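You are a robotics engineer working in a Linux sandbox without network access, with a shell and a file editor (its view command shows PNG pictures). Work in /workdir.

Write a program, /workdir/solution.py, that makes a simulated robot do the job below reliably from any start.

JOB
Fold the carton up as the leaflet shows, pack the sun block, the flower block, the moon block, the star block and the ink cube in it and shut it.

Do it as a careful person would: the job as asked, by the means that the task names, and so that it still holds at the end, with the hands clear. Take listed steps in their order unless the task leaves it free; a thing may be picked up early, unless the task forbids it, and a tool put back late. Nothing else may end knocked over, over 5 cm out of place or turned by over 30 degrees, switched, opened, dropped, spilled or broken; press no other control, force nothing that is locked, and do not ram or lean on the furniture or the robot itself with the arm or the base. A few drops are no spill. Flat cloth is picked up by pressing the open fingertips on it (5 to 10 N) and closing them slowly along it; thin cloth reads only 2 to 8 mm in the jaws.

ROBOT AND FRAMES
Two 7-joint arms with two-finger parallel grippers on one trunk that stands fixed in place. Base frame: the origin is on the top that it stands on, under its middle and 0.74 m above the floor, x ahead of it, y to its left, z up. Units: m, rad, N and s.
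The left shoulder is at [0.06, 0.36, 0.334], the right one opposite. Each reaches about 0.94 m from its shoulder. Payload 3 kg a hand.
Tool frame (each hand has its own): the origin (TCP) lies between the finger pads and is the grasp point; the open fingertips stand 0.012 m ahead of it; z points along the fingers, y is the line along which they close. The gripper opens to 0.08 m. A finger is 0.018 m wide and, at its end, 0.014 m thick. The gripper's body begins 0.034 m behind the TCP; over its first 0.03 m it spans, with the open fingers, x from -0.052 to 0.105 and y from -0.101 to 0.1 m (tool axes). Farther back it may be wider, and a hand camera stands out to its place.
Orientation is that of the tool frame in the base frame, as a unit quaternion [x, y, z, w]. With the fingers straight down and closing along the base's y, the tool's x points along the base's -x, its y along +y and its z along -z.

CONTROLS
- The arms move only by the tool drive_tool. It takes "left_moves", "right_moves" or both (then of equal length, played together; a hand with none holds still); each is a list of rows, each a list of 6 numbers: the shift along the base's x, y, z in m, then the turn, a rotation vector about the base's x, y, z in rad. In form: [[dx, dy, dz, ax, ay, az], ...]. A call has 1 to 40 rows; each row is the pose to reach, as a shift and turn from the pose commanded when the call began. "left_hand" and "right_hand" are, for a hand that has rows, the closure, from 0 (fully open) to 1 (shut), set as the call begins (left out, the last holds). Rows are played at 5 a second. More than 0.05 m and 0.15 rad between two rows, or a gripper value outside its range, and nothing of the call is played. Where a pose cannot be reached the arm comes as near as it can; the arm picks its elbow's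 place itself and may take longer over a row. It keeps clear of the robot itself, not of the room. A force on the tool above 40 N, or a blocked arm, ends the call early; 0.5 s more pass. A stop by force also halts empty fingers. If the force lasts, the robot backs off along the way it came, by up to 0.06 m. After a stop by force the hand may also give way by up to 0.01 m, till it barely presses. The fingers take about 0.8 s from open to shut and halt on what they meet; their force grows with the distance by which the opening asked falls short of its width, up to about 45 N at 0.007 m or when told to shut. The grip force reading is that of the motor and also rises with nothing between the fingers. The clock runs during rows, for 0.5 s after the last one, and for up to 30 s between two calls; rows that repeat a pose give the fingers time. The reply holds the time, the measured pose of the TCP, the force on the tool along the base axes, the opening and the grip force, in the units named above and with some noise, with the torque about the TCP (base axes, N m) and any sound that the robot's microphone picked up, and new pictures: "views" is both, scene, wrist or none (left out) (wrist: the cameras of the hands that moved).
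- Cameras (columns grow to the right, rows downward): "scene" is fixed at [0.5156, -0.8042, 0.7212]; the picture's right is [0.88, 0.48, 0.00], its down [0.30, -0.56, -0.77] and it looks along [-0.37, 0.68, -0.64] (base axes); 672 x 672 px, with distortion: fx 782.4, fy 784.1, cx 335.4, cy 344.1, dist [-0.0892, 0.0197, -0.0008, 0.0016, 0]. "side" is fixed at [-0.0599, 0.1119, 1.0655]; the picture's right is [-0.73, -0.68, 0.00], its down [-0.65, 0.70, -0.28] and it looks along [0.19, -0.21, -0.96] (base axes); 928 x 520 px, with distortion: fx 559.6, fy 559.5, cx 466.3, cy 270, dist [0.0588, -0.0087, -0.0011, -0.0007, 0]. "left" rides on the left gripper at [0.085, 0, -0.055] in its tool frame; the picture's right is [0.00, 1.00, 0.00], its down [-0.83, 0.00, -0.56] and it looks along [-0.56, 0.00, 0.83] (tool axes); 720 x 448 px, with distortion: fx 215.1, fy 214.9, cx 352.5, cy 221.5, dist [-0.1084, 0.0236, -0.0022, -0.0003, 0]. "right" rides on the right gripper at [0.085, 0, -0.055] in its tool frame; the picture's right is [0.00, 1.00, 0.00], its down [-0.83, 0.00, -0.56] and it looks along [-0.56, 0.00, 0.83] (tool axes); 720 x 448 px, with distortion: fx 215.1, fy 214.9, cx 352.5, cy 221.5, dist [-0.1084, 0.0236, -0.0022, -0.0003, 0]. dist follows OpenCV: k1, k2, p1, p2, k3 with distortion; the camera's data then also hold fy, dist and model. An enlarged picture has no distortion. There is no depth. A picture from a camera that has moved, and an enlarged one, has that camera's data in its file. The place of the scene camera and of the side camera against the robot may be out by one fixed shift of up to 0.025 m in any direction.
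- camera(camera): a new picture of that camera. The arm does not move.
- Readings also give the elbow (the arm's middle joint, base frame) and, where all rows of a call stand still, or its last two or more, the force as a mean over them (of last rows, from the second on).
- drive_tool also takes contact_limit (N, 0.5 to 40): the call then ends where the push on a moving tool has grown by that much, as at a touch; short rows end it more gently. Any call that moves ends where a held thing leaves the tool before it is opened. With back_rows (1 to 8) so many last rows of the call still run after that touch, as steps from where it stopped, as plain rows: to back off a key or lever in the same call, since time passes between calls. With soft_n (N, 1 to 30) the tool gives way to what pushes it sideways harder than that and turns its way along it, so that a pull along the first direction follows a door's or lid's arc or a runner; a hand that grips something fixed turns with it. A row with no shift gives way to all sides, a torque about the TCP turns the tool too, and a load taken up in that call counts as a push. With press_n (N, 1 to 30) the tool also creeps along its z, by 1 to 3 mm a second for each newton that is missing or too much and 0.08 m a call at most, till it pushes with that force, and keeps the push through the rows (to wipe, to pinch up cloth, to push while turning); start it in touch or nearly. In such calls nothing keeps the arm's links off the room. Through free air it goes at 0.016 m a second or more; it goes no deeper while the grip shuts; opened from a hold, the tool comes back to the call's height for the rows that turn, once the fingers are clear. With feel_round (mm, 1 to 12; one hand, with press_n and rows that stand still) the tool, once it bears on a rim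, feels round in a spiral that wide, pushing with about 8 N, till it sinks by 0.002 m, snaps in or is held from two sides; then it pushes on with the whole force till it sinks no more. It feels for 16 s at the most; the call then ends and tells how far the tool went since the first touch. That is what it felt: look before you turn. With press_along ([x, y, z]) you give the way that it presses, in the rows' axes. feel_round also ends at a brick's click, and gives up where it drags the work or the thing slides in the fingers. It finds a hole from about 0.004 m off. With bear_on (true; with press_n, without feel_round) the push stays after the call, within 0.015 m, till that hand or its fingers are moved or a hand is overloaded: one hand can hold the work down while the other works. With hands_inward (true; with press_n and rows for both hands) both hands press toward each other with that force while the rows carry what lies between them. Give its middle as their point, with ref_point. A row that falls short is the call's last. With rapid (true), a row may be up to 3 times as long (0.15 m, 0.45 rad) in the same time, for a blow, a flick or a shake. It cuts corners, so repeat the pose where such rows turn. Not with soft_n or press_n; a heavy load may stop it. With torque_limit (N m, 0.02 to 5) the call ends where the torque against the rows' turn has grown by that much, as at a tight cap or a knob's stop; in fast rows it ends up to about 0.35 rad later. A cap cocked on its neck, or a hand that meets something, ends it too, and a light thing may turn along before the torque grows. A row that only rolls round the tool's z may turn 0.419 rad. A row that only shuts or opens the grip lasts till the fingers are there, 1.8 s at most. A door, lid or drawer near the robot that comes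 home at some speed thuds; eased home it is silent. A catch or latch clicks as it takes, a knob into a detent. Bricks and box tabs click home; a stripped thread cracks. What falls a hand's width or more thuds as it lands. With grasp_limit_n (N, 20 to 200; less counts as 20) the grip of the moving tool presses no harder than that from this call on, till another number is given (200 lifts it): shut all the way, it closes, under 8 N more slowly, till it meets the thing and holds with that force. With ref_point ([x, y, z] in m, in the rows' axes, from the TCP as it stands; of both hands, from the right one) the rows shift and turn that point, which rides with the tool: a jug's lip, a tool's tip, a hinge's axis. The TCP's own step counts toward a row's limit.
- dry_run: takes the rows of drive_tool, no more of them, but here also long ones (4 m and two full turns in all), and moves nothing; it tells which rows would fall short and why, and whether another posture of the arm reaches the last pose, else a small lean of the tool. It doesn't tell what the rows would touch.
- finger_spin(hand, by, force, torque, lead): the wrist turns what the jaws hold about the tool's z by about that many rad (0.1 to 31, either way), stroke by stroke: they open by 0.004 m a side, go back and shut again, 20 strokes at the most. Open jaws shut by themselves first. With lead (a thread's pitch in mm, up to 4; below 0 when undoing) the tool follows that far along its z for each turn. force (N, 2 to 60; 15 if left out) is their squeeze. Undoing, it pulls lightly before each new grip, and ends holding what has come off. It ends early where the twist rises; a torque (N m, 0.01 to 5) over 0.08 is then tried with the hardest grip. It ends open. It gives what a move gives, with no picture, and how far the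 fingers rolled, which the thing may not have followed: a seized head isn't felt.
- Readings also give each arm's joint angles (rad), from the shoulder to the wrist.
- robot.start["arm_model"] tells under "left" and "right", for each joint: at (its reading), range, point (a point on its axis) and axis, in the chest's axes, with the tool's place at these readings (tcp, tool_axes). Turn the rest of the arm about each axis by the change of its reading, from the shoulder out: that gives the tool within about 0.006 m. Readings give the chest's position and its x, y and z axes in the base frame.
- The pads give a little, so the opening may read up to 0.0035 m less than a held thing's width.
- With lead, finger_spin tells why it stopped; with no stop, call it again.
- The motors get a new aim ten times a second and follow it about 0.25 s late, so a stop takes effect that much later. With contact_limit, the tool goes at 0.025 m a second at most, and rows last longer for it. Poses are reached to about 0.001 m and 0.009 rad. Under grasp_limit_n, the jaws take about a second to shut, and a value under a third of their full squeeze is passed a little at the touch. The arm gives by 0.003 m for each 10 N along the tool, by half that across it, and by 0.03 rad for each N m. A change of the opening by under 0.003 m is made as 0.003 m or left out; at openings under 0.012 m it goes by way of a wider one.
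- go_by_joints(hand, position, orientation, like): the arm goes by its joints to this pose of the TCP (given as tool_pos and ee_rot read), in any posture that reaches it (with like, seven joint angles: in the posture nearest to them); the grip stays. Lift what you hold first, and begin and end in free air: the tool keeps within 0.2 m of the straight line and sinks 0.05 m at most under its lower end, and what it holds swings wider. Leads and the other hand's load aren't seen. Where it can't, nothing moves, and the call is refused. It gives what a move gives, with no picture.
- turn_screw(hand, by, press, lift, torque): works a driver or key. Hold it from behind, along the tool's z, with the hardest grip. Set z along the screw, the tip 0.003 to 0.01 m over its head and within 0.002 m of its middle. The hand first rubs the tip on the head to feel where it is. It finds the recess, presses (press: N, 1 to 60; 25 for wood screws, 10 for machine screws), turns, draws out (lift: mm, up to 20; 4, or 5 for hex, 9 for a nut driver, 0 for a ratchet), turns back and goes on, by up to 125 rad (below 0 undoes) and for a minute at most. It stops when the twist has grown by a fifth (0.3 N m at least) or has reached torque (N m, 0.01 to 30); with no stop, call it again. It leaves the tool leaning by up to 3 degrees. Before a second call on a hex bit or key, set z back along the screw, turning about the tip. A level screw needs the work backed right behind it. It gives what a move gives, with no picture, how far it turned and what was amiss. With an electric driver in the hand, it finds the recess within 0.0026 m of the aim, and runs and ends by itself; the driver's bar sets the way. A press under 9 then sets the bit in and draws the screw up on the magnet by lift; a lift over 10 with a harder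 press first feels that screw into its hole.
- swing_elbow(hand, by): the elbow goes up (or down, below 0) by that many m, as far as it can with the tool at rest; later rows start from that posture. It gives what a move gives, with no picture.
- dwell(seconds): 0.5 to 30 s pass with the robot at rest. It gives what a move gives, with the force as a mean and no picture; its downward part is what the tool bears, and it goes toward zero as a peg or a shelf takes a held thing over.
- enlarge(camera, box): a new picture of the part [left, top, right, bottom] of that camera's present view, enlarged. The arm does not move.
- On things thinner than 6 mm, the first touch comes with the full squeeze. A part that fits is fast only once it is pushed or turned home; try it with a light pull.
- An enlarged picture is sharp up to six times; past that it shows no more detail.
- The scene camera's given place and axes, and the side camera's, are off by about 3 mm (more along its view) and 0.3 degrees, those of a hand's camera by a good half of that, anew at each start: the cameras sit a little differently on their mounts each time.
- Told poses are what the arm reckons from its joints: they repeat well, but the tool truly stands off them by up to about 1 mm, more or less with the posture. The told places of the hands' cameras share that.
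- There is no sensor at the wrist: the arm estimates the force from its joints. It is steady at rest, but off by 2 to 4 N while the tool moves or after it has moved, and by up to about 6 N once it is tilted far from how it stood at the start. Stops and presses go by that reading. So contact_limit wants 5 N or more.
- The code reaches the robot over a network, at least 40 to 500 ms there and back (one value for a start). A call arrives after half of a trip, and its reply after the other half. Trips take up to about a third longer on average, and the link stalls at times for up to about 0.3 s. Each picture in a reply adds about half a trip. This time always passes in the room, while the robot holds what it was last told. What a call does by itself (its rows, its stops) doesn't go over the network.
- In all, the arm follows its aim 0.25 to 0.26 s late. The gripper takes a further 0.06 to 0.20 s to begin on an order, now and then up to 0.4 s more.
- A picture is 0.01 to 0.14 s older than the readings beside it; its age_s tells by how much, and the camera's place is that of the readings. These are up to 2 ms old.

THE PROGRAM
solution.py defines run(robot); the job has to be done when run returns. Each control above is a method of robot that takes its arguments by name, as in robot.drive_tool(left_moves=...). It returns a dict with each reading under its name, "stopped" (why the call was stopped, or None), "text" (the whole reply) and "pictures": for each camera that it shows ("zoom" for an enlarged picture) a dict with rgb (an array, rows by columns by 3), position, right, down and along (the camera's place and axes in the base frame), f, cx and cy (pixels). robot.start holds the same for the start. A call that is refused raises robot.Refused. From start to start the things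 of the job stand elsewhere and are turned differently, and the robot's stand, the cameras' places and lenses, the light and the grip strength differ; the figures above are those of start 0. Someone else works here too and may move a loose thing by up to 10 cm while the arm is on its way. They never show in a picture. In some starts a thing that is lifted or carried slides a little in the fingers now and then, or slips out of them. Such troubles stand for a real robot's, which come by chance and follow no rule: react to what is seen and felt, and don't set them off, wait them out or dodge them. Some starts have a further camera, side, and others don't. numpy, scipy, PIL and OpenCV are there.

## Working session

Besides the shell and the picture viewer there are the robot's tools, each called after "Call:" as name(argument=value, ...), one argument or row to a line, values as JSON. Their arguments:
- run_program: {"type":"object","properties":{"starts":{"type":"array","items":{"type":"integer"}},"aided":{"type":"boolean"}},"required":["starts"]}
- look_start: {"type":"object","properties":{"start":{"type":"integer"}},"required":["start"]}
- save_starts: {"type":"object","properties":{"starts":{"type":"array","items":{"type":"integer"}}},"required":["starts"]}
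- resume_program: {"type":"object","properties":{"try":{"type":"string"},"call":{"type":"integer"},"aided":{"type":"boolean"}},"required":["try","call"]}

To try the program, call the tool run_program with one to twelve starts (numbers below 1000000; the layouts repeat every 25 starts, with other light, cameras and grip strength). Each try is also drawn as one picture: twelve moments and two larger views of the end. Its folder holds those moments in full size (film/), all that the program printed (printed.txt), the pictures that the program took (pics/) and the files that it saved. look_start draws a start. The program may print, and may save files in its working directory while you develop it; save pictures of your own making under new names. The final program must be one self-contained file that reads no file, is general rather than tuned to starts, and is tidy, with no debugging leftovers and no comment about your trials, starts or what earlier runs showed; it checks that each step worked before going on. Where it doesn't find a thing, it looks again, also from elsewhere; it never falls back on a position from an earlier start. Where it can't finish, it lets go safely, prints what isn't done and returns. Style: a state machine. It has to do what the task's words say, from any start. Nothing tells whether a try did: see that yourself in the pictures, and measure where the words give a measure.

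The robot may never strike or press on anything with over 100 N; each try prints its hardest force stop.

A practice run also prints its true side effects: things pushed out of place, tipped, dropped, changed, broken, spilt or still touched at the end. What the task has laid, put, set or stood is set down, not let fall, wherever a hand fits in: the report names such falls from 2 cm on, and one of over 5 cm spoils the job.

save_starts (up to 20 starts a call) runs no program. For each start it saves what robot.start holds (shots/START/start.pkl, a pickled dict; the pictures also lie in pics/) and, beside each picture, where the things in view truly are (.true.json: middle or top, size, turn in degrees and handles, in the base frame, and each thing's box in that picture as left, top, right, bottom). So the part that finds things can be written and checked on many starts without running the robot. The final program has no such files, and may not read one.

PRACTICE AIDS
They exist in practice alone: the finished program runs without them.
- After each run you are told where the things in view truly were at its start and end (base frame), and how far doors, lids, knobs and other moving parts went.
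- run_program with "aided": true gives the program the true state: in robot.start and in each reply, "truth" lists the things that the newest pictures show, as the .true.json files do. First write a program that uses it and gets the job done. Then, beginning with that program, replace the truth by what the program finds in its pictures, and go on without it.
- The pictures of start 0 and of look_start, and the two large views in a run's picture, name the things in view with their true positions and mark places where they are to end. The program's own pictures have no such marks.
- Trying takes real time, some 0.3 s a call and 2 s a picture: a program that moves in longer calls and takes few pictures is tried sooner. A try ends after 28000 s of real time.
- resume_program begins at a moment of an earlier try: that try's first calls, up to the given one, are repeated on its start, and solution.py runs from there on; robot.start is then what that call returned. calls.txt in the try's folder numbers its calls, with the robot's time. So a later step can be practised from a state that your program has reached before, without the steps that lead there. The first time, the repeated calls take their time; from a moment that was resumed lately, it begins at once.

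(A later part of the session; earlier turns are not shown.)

```bash
cd /workdir && ls && ls dev && cat dev/lib0.py && cat dev/e8.py
```

```text
dev
lg
mont.py
parts.py
pics
r1.py
rect.py
runs
shots
solution.py
start0
top.py
truths.py
v
aik.py
box.py
e1.py
e2.py
e3.py
e4.py
e5.py
e6.py
e7.py
e8.py
e9.py
kin.py
lib0.py
t.py
t1.py
t2.py
import numpy as np, cv2, pickle, time
from scipy.spatial.transform import Rotation as Rot
np.set_printoptions(precision=4,suppress=True,linewidth=200)
_log=open('log.txt','w')
def print(*a):
    _log.write(' '.join(map(str,a))+'\n'); _log.flush()
def unit(v):
    v=np.asarray(v,float); return v/np.linalg.norm(v)
def rot(axis,deg): return Rot.from_rotvec(unit(axis)*np.radians(deg)).as_matrix()
def frame(z,x):
    z=unit(z); x=unit(np.asarray(x,float)-z*(z@x)); return np.c_[x,np.cross(z,x),z]
UP=np.array([0,0,1.])
def down(az,lean=0,lean_az=None):
    "fingers down, camera toward azimuth az; the body leans by lean deg toward azimuth lean_az"
    a=np.radians(az); R=frame([0,0,-1],[np.cos(a),np.sin(a),0])
    if lean:
        b=np.radians(az if lean_az is None else lean_az)
        R=rot([-np.sin(b),np.cos(b),0],lean)@R
    return R
def project(c,P):
    d=np.asarray(P)-np.array(c['position']); z=d@np.array(c['along']); x=d@np.array(c['right'])/z; y=d@np.array(c['down'])/z
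    if 'dist' in c:
        k1,k2,p1,p2,k3=c['dist']; r2=x*x+y*y; g=1+k1*r2+k2*r2**2+k3*r2**3
        x,y=x*g+2*p1*x*y+p2*(r2+2*x*x), y*g+p1*(r2+2*y*y)+2*p2*x*y
    return c['cx']+c['f']*x, c['cy']+c.get('fy',c['f'])*y
class Bot:
    def __init__(s,robot):
        s.r=robot; s.last=robot.start; s.cmd={}; s.T={}; s.pics=dict(robot.start.get('pictures',{})); s.note(robot.start); s.n=0
        for h in ('left','right'): s.sync(h)
    def note(s,o):
        if 'left_tool_pos' in o: s.last=o
        for t in o.get('truth',[]) or []: s.T[t['name']]=t
        if o.get('pictures'): s.fresh=[t['name'] for t in o.get('truth',[])]
        s.pics.update(o.get('pictures',{}) or {})
    def pose(s,h): return np.array(s.last[h+'_tool_pos']),Rot.from_quat(s.last[h+'_ee_rot']).as_matrix()
    def force(s,h): return np.array(s.last[h+'_wrist_force'])
    def sync(s,h): s.cmd[h]=s.pose(h)
    def show(s,tag='',hs=('left','right')):
        o=s.last
        print(f"[{tag}] #{getattr(s.r,'_n',0)} t={o['t']}", 'STOP '+str(o['stopped'])[:110] if o['stopped'] else '')
        for h in hs:
            p,R=s.pose(h); cp,cR=s.cmd[h]
            f=lambda a,n=1:' '.join(f'{x:.{n}f}' for x in a)
            print(f"   {h[0]} p={f(p*1000,0)} e={f((p-cp)*1000)} F={f(o[h+'_wrist_force'],0)} op={o[h+'_opening']*1000:.0f}"+(f" q={f(o[h+'_joint angles'])}" if not tag or o['stopped'] or 'out of' in o['text'] else ''))
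        ex=[l for l in o['text'].split('\n') if not l.startswith(('t:','left_','right_','chest','pictures','stopped','left joints allow','stops so far','right joints allow'))]
        if ex: print('   ',ex)
    def go(s,left=None,right=None,step=0.03,turn=0.13,hold=0,grip=None,tag='',**kw):
        ways={h:(w if isinstance(w,list) else [w]) for h,w in (('left',left),('right',right)) if w is not None}
        m=max(len(w) for w in ways.values())
        for h in ways: ways[h]=[s.cmd[h]]+ways[h]+[ways[h][-1]]*(m-len(ways[h]))
        path={h:[] for h in ways}
        for i in range(m):
            n=1
            for h,w in ways.items():
                n=max(n,np.linalg.norm(w[i+1][0]-w[i][0])/step,Rot.from_matrix(w[i+1][1]@w[i][1].T).magnitude()/turn)
            n=int(np.ceil(n-1e-6))
            for h,w in ways.items():
                rv=Rot.from_matrix(w[i+1][1]@w[i][1].T).as_rotvec()
                for k in range(1,n+1):
                    path[h].append((w[i][0]+(w[i+1][0]-w[i][0])*k/n,Rot.from_rotvec(rv*k/n).as_matrix()@w[i][1]))
        for h in path: path[h]+=[path[h][-1]]*hold
        N=len(next(iter(path.values())))
        for a in range(0,N,40):
            args=dict(kw)
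            if a+40<N: args.pop('views',None)
            for h in path:
                p0,R0=s.cmd[h]
                args[h+'_moves']=[[*map(float,p-p0),*map(float,Rot.from_matrix(R@R0.T).as_rotvec())] for p,R in path[h][a:a+40]]
                if grip and h in grip: args[h+'_hand']=float(grip[h])
            o=s.r.drive_tool(**args); s.note(o); s.n+=1
            for h in path: s.cmd[h]=path[h][a:a+40][-1]
            if 'out of reach' in o['text']:
                s.show(tag,list(path)); s.cam('scene'); raise SystemExit
            if o['stopped'] or 'press_n' in kw or 'soft_n' in kw:
                if o['stopped']: s.show(tag,list(path))
                for h in path: s.sync(h)
                if o['stopped']: return o
        s.show(tag,list(path))
        return o
    def by(s,h,d,**kw):
        p,R=s.cmd[h]; return s.go(**{h:(p+np.array(d,float),R)},**kw)
    def joints(s,h,p,R,like=None):
        kw={} if like is None else {'like':[float(x) for x in like]}
        o=s.r.go_by_joints(hand=h,position=[float(x) for x in p],orientation=[float(x) for x in Rot.from_matrix(R).as_quat()],**kw); s.note(o); s.cmd[h]=(np.array(p,float),R); s.show('joints')
    def cam(s,c):
        o=s.r.camera(camera=c); s.note(o); return o['pictures'][c]
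    def zoom(s,cam,p,w):
        c=s.pics[cam]; u,v=project(c,p); r=w*c['f']/((np.array(p)-c['position'])@c['along'])
        H,W=c['rgb'].shape[:2]
        box=[int(max(0,u-r*W/H)),int(max(0,v-r)),int(min(W,u+r*W/H)),int(min(H,v+r))]
        o=s.r.enlarge(camera=cam,box=box); s.note(o); s.fresh=[t['name'] for t in o.get('truth',[])]; return o['pictures']['zoom']
    def carton(s):
        c=s.T['carton']; print('   carton',c['centre'],c['yaw'],c['tilt'],{''.join(w[0] for w in n[7:].split()):t['now'] for n,t in s.T.items() if n.startswith('carton ') and abs(t.get('now',0))>0.5 and n in s.fresh})
        o=np.array(c['centre']); o[2]=0; return o,rot(UP,c['yaw'])
TIP=0.0131
class Box:
    def __init__(s,x,y,yaw): s.o=np.array([x,y,0.]); s.yaw=yaw; s.C=rot(UP,yaw)
    def W(s,u,v,z): return s.o+s.C@np.array([u,v,z])*0.001
    def pose(s,uvz,az,pt=(0,0),lean=0,lean_az=None):
        "tool point pt (x,y in mm at the fingertips) at uvz; azimuths in the carton frame"
        R=down(s.yaw+az,lean,None if lean_az is None else s.yaw+lean_az)
        return (s.W(*uvz)-R@np.array([pt[0]*0.001,pt[1]*0.001,TIP]),R)
def run(robot):
    b=Bot(robot)
    B=Box(0.2443,-0.093,-165); dz={1:0,-1:0}
    def rep(): b.note(robot.enlarge(camera='left',box=[60,40,660,413])); b.carton()
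    def P(s,u,z,v=20): return B.pose((s*u,v,z+dz[s]),0,(-s*9.5,0))
    b.go(left=[P(1,136,100)],right=[(np.array([0.5,-0.05,0.38]),down(200)),P(-1,136,300)],grip={'left':0.4,'right':0.4})
    def both(seq,**kw): return b.go(left=[P(1,*a) for a in seq],right=[P(-1,*a) for a in seq],hold=1,**kw)
    both([(136,6)])
    both([(136,-2)],step=0.002,tag='touch')
    for s,h in ((1,'left'),(-1,'right')): dz[s]=(b.pose(h)[0][2]-TIP)*1000
    print(dz)
    both([(136,0.3),(132,0.3),(130,0.3),(128,0.3)],step=0.003,tag='edge')
    both([(128,6)],step=0.003,tag='lifted'); rep()
    B=Box(0.24,-0.135,180)
    both([(128,6)],step=0.01,turn=0.05,tag='carried'); rep()
    both([(128,14)],step=0.003,tag='lifted'); rep()
    for u in (123,121,119):
        both([(u,14)],step=0.001,tag=f'sq {u}'); rep()
    both([(126,14),(134,14),(134,0.7)],step=0.002,tag=f'rel'); rep()
```

```bash
cd /workdir && cat dev/aik.py && cat dev/box.py && cat dev/kin.py && cat mont.py && cat lg
```

```text
from kin import *
from kin import _F,_T
def Rz(q):
    c,s=np.cos(q),np.sin(q); T=np.zeros(np.shape(q)+(4,4)); T[...,0,0]=c;T[...,1,1]=c;T[...,0,1]=-s;T[...,1,0]=s;T[...,2,2]=1;T[...,3,3]=1; return T
def inv(T):
    o=np.zeros_like(T); R=np.swapaxes(T[...,:3,:3],-1,-2); o[...,:3,:3]=R; o[...,:3,3]=-(R@T[...,:3,3,None])[...,0]; o[...,3,3]=1; return o
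L24=np.hypot(0.316,0.0825); L46=np.hypot(0.384,0.0825); A0=np.arctan2(0.316,0.0825)+np.arctan2(0.384,0.0825)
def aik(h,p,R,n=72):
    E=np.eye(4); E[:3,:3]=R; E[:3,3]=p-BASE[h]
    q7=np.linspace(LO[6],HI[6],n); T6=E@inv(_T)@inv(_F[6]@Rz(q7))
    S=np.array([0,0,0.333]); v=S-T6[:,:3,3]; d=np.linalg.norm(v,axis=1)
    c=(L24**2+L46**2-d*d)/(2*L24*L46); ok=np.abs(c)<1; q4=np.arccos(np.clip(c,-1,1))+A0-2*np.pi
    s5=(inv(_F[2]@_F[3]@Rz(q4)@_F[4])@np.array([0,0,0,1.]))[:,:3]
    s6=np.einsum('nij,ni->nj',T6[:,:3,:3],v); r=np.hypot(s6[:,0],s6[:,1]); ph=np.arctan2(s6[:,0],s6[:,1])
    c=s5[:,2]/r; ok&=np.abs(c)<1; out=[]
    for sg in (1,-1):
        q6=(ph+sg*np.arccos(np.clip(c,-1,1))+1.3)%(2*np.pi)-1.3
        T5=T6@inv(_F[5]@Rz(q6)); s=np.einsum('nij,ni->nj',T5[:,:3,:3],v)
        q5=(np.arctan2(s5[:,1],s5[:,0])-np.arctan2(s[:,1],s[:,0])+np.pi)%(2*np.pi)-np.pi
        M=(T5@inv(_F[3]@Rz(q4)@_F[4]@Rz(q5)))[:,:3,:3]
        for s2 in (1,-1):
            q2=s2*np.arccos(np.clip(M[:,2,2],-1,1)); q1=np.arctan2(s2*M[:,1,2],s2*M[:,0,2]); q3=np.arctan2(s2*M[:,2,1],-s2*M[:,2,0])
            Q=np.c_[q1,q2,q3,q4,q5,q6,q7]; out.append(Q[ok&(Q>LO).all(1)&(Q<HI).all(1)])
    return np.vstack(out)
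def fks(h,Q):
    T=np.tile(np.eye(4),(len(Q),1,1)); T[:,:3,3]=BASE[h]; out=[T]
    for i in range(7): T=T@_F[i]@Rz(Q[:,i]); out.append(T)
    out.append(T@_T); return out
def sph(h,Q,w=0):
    F=fks(h,Q); P=[];r=[];L=[]
    for i,(T,S) in enumerate(zip(F+[F[8]],SPH+[fingers(w)])):
        P.append(np.einsum('nij,kj->nki',T[:,:3,:3],S[:,:3])+T[:,None,:3,3]); r.append(S[:,3]); L+=[i]*len(S)
    return np.concatenate(P,1).astype('f4'),np.concatenate(r).astype('f4'),np.array(L)
def dd(A,ra,B,rb):
    D=(A*A).sum(-1)[...,:,None]+(B*B).sum(-1)[...,None,:]-2*A@np.swapaxes(B,-1,-2)
    return (np.sqrt(np.maximum(D,0))-ra[:,None]-rb[None,:]).min((-1,-2))
def leaf(P,r,foot,y0=-0.5,y1=0.1):
    d=(foot-P[...,0])*0.866+P[...,2]*0.5; s=(P[...,0]-foot)*0.5+P[...,2]*0.866
    e=np.hypot(np.maximum(s-0.306,0),np.maximum(np.maximum(y0-P[...,1],P[...,1]-y1),0))
    return (np.where(e>0,np.hypot(np.maximum(d,0),e),d)-r).min(-1)
MY=np.diag([1,-1,1.])
def post(h,p,R,w=0,foot=0.31,n=72,nat=True):
    mir=h=='left'
    if mir: p=MY@p; R=MY@R@MY
    Q=aik('right',p,R,n)
    if nat: Q=Q[(np.abs(Q[:,2])<1.75)&(np.abs(Q[:,4])<2.2)]
    if not len(Q): return None
    P,r,L=sph('right',Q,w)
    if mir: P[...,1]*=-1
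    m=L>=2; o='left' if h=='right' else 'right'
    OB=np.array([[*BASE[o][:2],z] for z in (0.03,0.1,0.17,0.25,0.33)],'f4'); t=(L>=3)&(L<9)
    c=dict(mast=dd(P[:,m],r[m],MAST[:,:3].astype('f4'),MAST[:,3]),own=np.minimum(dd(P[:,L>=6],r[L>=6],P[:,L<=2],r[L<=2]),dd(P[:,L==5],r[L==5],P[:,L<=1],r[L<=1])),
      wrist=dd(P[:,L>=8],r[L>=8],P[:,L==5],r[L==5])+0.02,leaf=leaf(P[:,m],r[m],foot)+0.01,table=(P[:,t,2]-r[t]).min(1)+0.01,lim=np.minimum(Q-LO,HI-Q).min(1)*0.2+0.01,obase=dd(P[:,m],r[m],OB,np.full(5,0.072)))
    s=np.min(list(c.values()),0); i=np.argsort(-s)
    return dict(s=s[i],Q=Q[i],P=P[i],r=r,L=L,c={k:v[i] for k,v in c.items()})
def why(a,i): return ' '.join(f'{k}={v[i]*1000:.0f}' for k,v in a['c'].items() if v[i]<0.035)
def pair2(Lp,Rp,foot=0.31,show=True,top=14):
    A=post('left',*Lp,foot=foot); B=post('right',*Rp,foot=foot)
    if A is None or B is None:
        if show: print('  none',A is None,B is None)
        return -1
    def sub(a):
        k=np.where(a['s']>=min(a['s'][0],0.02)-0.005)[0]; k=k[np.argsort(a['Q'][k,2])]; return k[np.unique(np.linspace(0,len(k)-1,top).astype(int))]
    ia,ib=sub(A),sub(B); ma=A['L']>=2; mb=B['L']>=1
    D=dd(A['P'][ia][:,None,ma],A['r'][ma],B['P'][ib][None,:,mb],B['r'][mb])
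    sc=np.minimum(np.minimum(D,A['s'][ia,None]),B['s'][None,ib]); i,j=np.unravel_index((np.minimum(sc,0.04)-0.002*(np.abs(A['Q'][ia,2])[:,None]+np.abs(B['Q'][ib,2])[None])).argmax(),sc.shape)
    if show: print(f"  score {sc[i,j]*1000:.0f} arms={D[i,j]*1000:.0f} L[{why(A,ia[i])}] R[{why(B,ib[j])}]",np.round(toj('right',A['Q'][ia[i]]),2).tolist(),np.round(toj('right',B['Q'][ib[j]]),2).tolist())
    return sc[i,j]
if __name__=='__main__':
    p=np.array([0.3,-0.1,0.03]); R=down(195,10); Q=aik('right',p,R); F=fks('right',Q)[8]; print(len(Q),np.abs(F[:,:3,3]-p).max(),np.abs(F[:,:3,:3]-R).max())
    import sys
    xs=np.arange(0.0,0.42,0.03)
    for h,az,lean,la in (('right',180,0,0),('right',270,0,0),('right',90,0,0),('right',0,0,0),('right',180,20,45),('right',270,20,270),('left',90,0,0),('left',270,0,0)):
        print(h,az,lean,la); print('      '+' '.join(f'{x*100:4.0f}' for x in xs))
        for y in np.arange(0.06,-0.37,-0.04):
            row=[]
            for x in xs:
                a=post(h,np.array([x,y,0.03]),down(az,lean,la),foot=1,n=48); row.append('   .' if a is None or a['s'][0]<0 else f"{min(a['s'][0],0.099)*1000:4.0f}")
            print(f'{y*100:5.0f} '+' '.join(row))
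from aik import *
TIP=0.0131
class Box:
    def __init__(s,x,y,yaw): s.o=np.array([x,y,0.]); s.yaw=yaw; s.C=rot(UP,yaw)
    def W(s,u,v,z): return s.o+s.C@np.array([u,v,z])*0.001
    def pose(s,uvz,az,pt=(0,0),lean=0,lean_az=None):
        R=down(s.yaw+az,lean,None if lean_az is None else s.yaw+lean_az)
        return (s.W(*uvz)-R@np.array([pt[0]*0.001,pt[1]*0.001,TIP]),R)
def chk(jl,jr,wl=0,wr=0):
    A=spheres('right',toq('right',np.array(jl)),wl); A[:,1]*=-1; B=spheres('right',toq('right',np.array(jr)),wr); d,i,j=dist(A,B); print(f'{d*1000:.0f} L{A[i,4]:.0f} R{B[j,4]:.0f}',A[i,:3],B[j,:3], 'mast',dist(A[A[:,4]>1],MAST)[0].round(3))
import numpy as np, cv2
from scipy.spatial.transform import Rotation as Rot
np.set_printoptions(precision=3,suppress=True,linewidth=200)
def unit(v):
    v=np.asarray(v,float); return v/np.linalg.norm(v)
def rot(axis,deg): return Rot.from_rotvec(unit(axis)*np.radians(deg)).as_matrix()
def frame(z,x):
    z=unit(z); x=unit(np.asarray(x,float)-z*(z@x)); return np.c_[x,np.cross(z,x),z]
UP=np.array([0,0,1.])
def down(az,lean=0,lean_az=None):
    a=np.radians(az); R=frame([0,0,-1],[np.cos(a),np.sin(a),0])
    if lean:
        b=np.radians(az if lean_az is None else lean_az); R=rot([-np.sin(b),np.cos(b),0],lean)@R
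    return R
DH=[(0,0.333,0),(0,0,-90),(0,0.316,90),(0.0825,0,90),(-0.0825,0.384,-90),(0,0,90),(0.088,0,90)]
LO=np.array([-2.862,-1.728,-2.862,-3.037,-2.862,0.0175,-2.862]); HI=np.array([2.862,1.728,2.862,-0.105,2.862,3.717,2.862])
BASE={'left':np.array([0.06,0.36,0.001]),'right':np.array([0.06,-0.36,0.001])}
def toq(h,j):
    s=-1 if h=='left' else 1
    return np.array([s*j[0],j[1],s*j[2],-j[3],J5*s*j[4],np.pi-j[5],s*j[6]+np.pi/4])
def toj(h,q):
    s=-1 if h=='left' else 1
    return np.array([s*q[0],q[1],s*q[2],-q[3],J5*s*q[4],np.pi-q[5],s*(q[6]-np.pi/4)])
J5=1
_F=[]
for a,d,al in DH:
    c,s=np.cos(np.radians(al)),np.sin(np.radians(al))
    _F.append(np.array([[1,0,0,a],[0,c,-s,-s*d],[0,s,c,c*d],[0,0,0,1.]]))
_T=np.eye(4); _T[:3,:3]=rot(UP,135); _T[2,3]=0.207
def fk(h,q):
    T=np.eye(4); T[:3,3]=BASE[h]; out=[T]
    for i in range(7):
        c,s=np.cos(q[i]),np.sin(q[i])
        T=T@_F[i]@np.array([[c,-s,0,0],[s,c,0,0],[0,0,1,0],[0,0,0,1.]]); out.append(T)
    out.append(T@_T); return out
def rv(R):
    v=np.array([R[2,1]-R[1,2],R[0,2]-R[2,0],R[1,0]-R[0,1]])/2; s=np.linalg.norm(v); c=(np.trace(R)-1)/2
    return v*np.arctan2(s,c)/s if s>1e-9 else v
def jac(F):
    z=np.array([T[:3,2] for T in F[1:8]]); p=np.array([T[:3,3] for T in F[1:8]])
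    return np.r_[np.cross(z,F[8][:3,3]-p).T,z.T]
def ik(h,p,R,q,it=60,lim=True):
    q=q.copy()
    for k in range(it):
        F=fk(h,q); e=np.r_[p-F[8][:3,3],rv(R@F[8][:3,:3].T)]
        if np.linalg.norm(e)<1e-5: return q,True
        J=jac(F); d=J.T@np.linalg.solve(J@J.T+1e-4*np.eye(6),e)
        q=q+d*min(1,0.4/np.abs(d).max())
        if lim: q=np.clip(q,LO,HI)
    return q,np.linalg.norm(e)<1e-3
def cap(a,b,r,r2=None):
    a,b=np.array(a,float),np.array(b,float); n=max(1,int(np.ceil(np.linalg.norm(b-a)/(0.6*r)))); r2=r if r2 is None else r2
    return [[*(a+(b-a)*k/n),r+(r2-r)*k/n] for k in range(n+1)]
def box(x,y,z,r):
    g=[np.linspace(a+r,b-r,max(1,int(np.ceil((b-a-2*r)/r))+1)) if b-a>2*r else [(a+b)/2] for a,b in (x,y,z)]
    return [[i,j,k,r*1.1] for i in g[0] for j in g[1] for k in g[2]]
SPH=[cap((0,0,0.03),(0,0,0.1),0.072,0.062)+cap((-0.1,0.04,0.03),(-0.1,-0.04,0.03),0.055)+cap((-0.05,0.03,0.04),(-0.05,-0.03,0.04),0.055),
 cap((0,0,-0.17),(0,-0.02,-0.09),0.057)+cap((0,-0.02,-0.09),(0,-0.075,0),0.057)+cap((0,-0.075,0),(0,-0.03,0),0.057),
 cap((0,0,0.03),(0,0,0.075),0.057)+cap((0,0,0.075),(0,-0.09,0.02),0.057)+cap((0,-0.09,0.02),(0,-0.17,0),0.057),
 cap((0,0,-0.11),(0.02,0.01,-0.06),0.057)+cap((0.02,0.01,-0.06),(0.0825,0.056,0),0.057),
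 cap((0,0,0.057),(-0.06,0.06,0.015),0.057)+cap((-0.06,0.06,0.015),(-0.0825,0.11,0),0.057)+cap((0,0,0.057),(0,0,0.02),0.057),
 cap((0,0,-0.25),(0,0.01,-0.2),0.057)+cap((0,0.03,-0.18),(0,0.085,-0.09),0.045,0.035)+cap((0,0.085,-0.09),(0,0.08,0),0.035,0.05)+cap((0,0.08,0),(0,0.05,0),0.048),
 cap((0,0,0.008),(0.088,0.01,0),0.05,0.046)+cap((0.088,0.038,0),(0.088,-0.03,0),0.046),
 cap((0,0,0.06),(0,0,0.1),0.045)+cap((0.02,0.02,0.08),(0.045,0.045,0.085),0.026),
 box((-0.022,0.022),(-0.102,0.102),(-0.1,-0.034),0.02)+cap((0,-0.07,-0.1),(0,0.07,-0.1),0.028)+box((-0.054,-0.022),(-0.02,0.02),(-0.09,-0.04),0.015)+[[0.085,0,-0.055,0.022]]+cap((0.085,0,-0.06),(0.03,0,-0.11),0.008)]
SPH=[np.array(s) for s in SPH]
def fingers(w): return np.array(sum([cap((0,s*(w/2+0.007),0.004),(0,s*(w/2+0.015),-0.034),0.009,0.012) for s in (1,-1)],[]))
def spheres(h,q,w=0.0):
    F=fk(h,q); out=[]
    for i,(T,S) in enumerate(zip(F+[F[8]],SPH+[fingers(w)])): out.append(np.c_[S[:,:3]@T[:3,:3].T+T[:3,3],S[:,3],np.full(len(S),i)])
    return np.vstack(out)
MAST=np.array(cap((0,0,0.01),(0,0,0.05),0.048)+cap((-0.09,0.012,0.093),(0.06,0.012,0.093),0.017)+cap((-0.09,-0.012,0.093),(0.06,-0.012,0.093),0.017)+cap((-0.003,0,0.1),(-0.175,0,0.9),0.018))
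def dist(A,B):
    D=np.linalg.norm(A[:,None,:3]-B[None,:,:3],axis=2)-A[:,None,3]-B[None,:,3]
    i,j=np.unravel_index(D.argmin(),D.shape); return D[i,j],i,j
def project(c,P):
    d=np.asarray(P)-np.array(c['position']); z=d@np.array(c['along']); x=d@np.array(c['right'])/z; y=d@np.array(c['down'])/z
    if 'dist' in c:
        k1,k2,p1,p2,k3=c['dist']; r2=x*x+y*y; g=1+k1*r2+k2*r2**2+k3*r2**3
        x,y=x*g+2*p1*x*y+p2*(r2+2*x*x), y*g+p1*(r2+2*y*y)+2*p2*x*y
    return c['cx']+c['f']*x, c['cy']+c.get('fy',c['f'])*y, z

def family(h,p,R,n=14,seed=0):
    "postures along the self-motion that reach the pose (elbow-up ones)"
    az=np.arctan2(*(p-BASE[h])[1::-1]); out=[]
    for q3 in np.linspace(-1.5,1.5,7):
      for q7 in (-2,0.8,2.6):
        q,ok=ik(h,p,R,np.array([az-q3*0.7,0.3,q3,-2.4,0,2.6,q7]),it=40)
        if not ok or any(np.abs(q-x).max()<0.25 for x in out): continue
        out.append(q)
        for sg in (1,-1):
            x=q.copy(); prev=None
            for k in range(60):
                N=np.linalg.svd(jac(fk(h,x)))[2][-1]
                N=N*sg if prev is None else N*np.sign(N@prev); prev=N
                x,ok=ik(h,p,R,x+0.2*N,it=8,lim=False)
                if not ok or (x<LO).any() or (x>HI).any() or any(np.abs(x-y).max()<0.06 for y in out): break
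                out.append(x)
    return out
def leaflet(S,foot=0.31,y0=-0.5,y1=0.1):
    "clearance to a board that leans back 30 deg from x=foot"
    d=(foot-S[:,0])*0.866+S[:,2]*0.5; s=(S[:,0]-foot)*0.5+S[:,2]*0.866
    ds=np.maximum(s-0.306,0); dy=np.maximum(np.maximum(y0-S[:,1],S[:,1]-y1),0)
    out=np.sqrt(np.maximum(d,0)**2+ds**2+dy**2); out=np.where((d<0)&(ds==0)&(dy==0),d,np.where(d<0,np.hypot(ds,dy),out))
    return (out-S[:,3]).min()
def solo(h,q,w=0,foot=0.31):
    S=spheres(h,q,w); L=S[:,4]; o='left' if h=='right' else 'right'
    m=S[L>=2]
    c=dict(mast=dist(m,MAST)[0],own=min(dist(S[L>=6],S[L<=2])[0],dist(S[L==5],S[L<=1])[0]),wrist=dist(S[L>=8],S[L==5])[0]+0.02,leaf=leaflet(m,foot),table=(S[(L>=3)&(L<9),2]-S[(L>=3)&(L<9),3]).min()+0.01,
           lim=min((q-LO).min(),(HI-q).min())*0.2,obase=dist(m,np.array([[*BASE[o][:2],z,0.075] for z in (0.03,0.1,0.17,0.25,0.33)]))[0])
    return S,c
def best(h,p,R,w=0,foot=0.31,top=12):
    r=[(min(c.values()),q,S,c) for q in family(h,p,R) for S,c in [solo(h,q,w,foot)]]
    r.sort(key=lambda x:-x[0]); return r[:top]
def fmt(c): return ' '.join(f'{k}={v*1000:.0f}' for k,v in c.items() if v<0.04)
def pair(L,Rr,foot=0.31,show=True):
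    A=best('left',*L,foot=foot,top=25); B=best('right',*Rr,foot=foot,top=25); res=None
    for a in A:
        for b in B:
            if res and min(a[0],b[0],0.05)<res[0]-0.002: continue
            d,i,j=dist(a[2],b[2]); sc=min(a[0],b[0],d,0.05)+0.05*min(d,0.05)+0.01*(a[0]+b[0])
            if not res or sc>res[0]: res=(sc,d,int(a[2][i,4]),int(b[2][j,4]),a,b)
    if show:
        if res: print(f'  score {res[0]*1000:.0f} arms={res[1]*1000:.0f}(L{res[2]},R{res[3]}) L[{fmt(res[4][3])}] R[{fmt(res[5][3])}]',np.round(toj('left',res[4][1]),2).tolist(),np.round(toj('right',res[5][1]),2).tolist())
        else: print('  none',len(A),len(B))
    return res
import sys,cv2,numpy as np,glob,os
def mont(files,out='v/m.png',cols=3,w=660):
    ims=[]
    for f in files:
        im=cv2.imread(f); im=cv2.resize(im,(w,int(im.shape[0]*w/im.shape[1])),interpolation=cv2.INTER_AREA)
        im=(255*(im/255.)**0.75).astype('u1')
        cv2.putText(im,os.path.basename(f)[:-4],(5,20),0,0.6,(0,255,255),2); ims.append(im)
    rows=[]
    for i in range(0,len(ims),cols):
        r=ims[i:i+cols]; H=max(x.shape[0] for x in r); R=np.zeros((H,w*cols,3),'u1')
        for j,x in enumerate(r): R[:x.shape[0],j*w:(j+1)*w]=x
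        rows.append(R)
    cv2.imwrite(out,np.vstack(rows))
if __name__=='__main__':
    run=sys.argv[1]
    d=sorted(glob.glob('runs/*'),key=os.path.getmtime)[-1] if run=='last' else glob.glob(f'runs/{run}*')[0]
    cols=int(sys.argv[2]); w=int(sys.argv[3]); fs=[]
    for p in sys.argv[4:]: fs+=sorted(glob.glob(f'{d}/pics/*{p}*.png')+glob.glob(f'{d}/*{p}*.png'))
    print(d,len(fs)); mont(fs,cols=cols,w=w)
#!/bin/bash
date; cat $(ls -td /workdir/runs/*|head -1)/log.txt | cut -c1-260 | tail -${1:-200}
```

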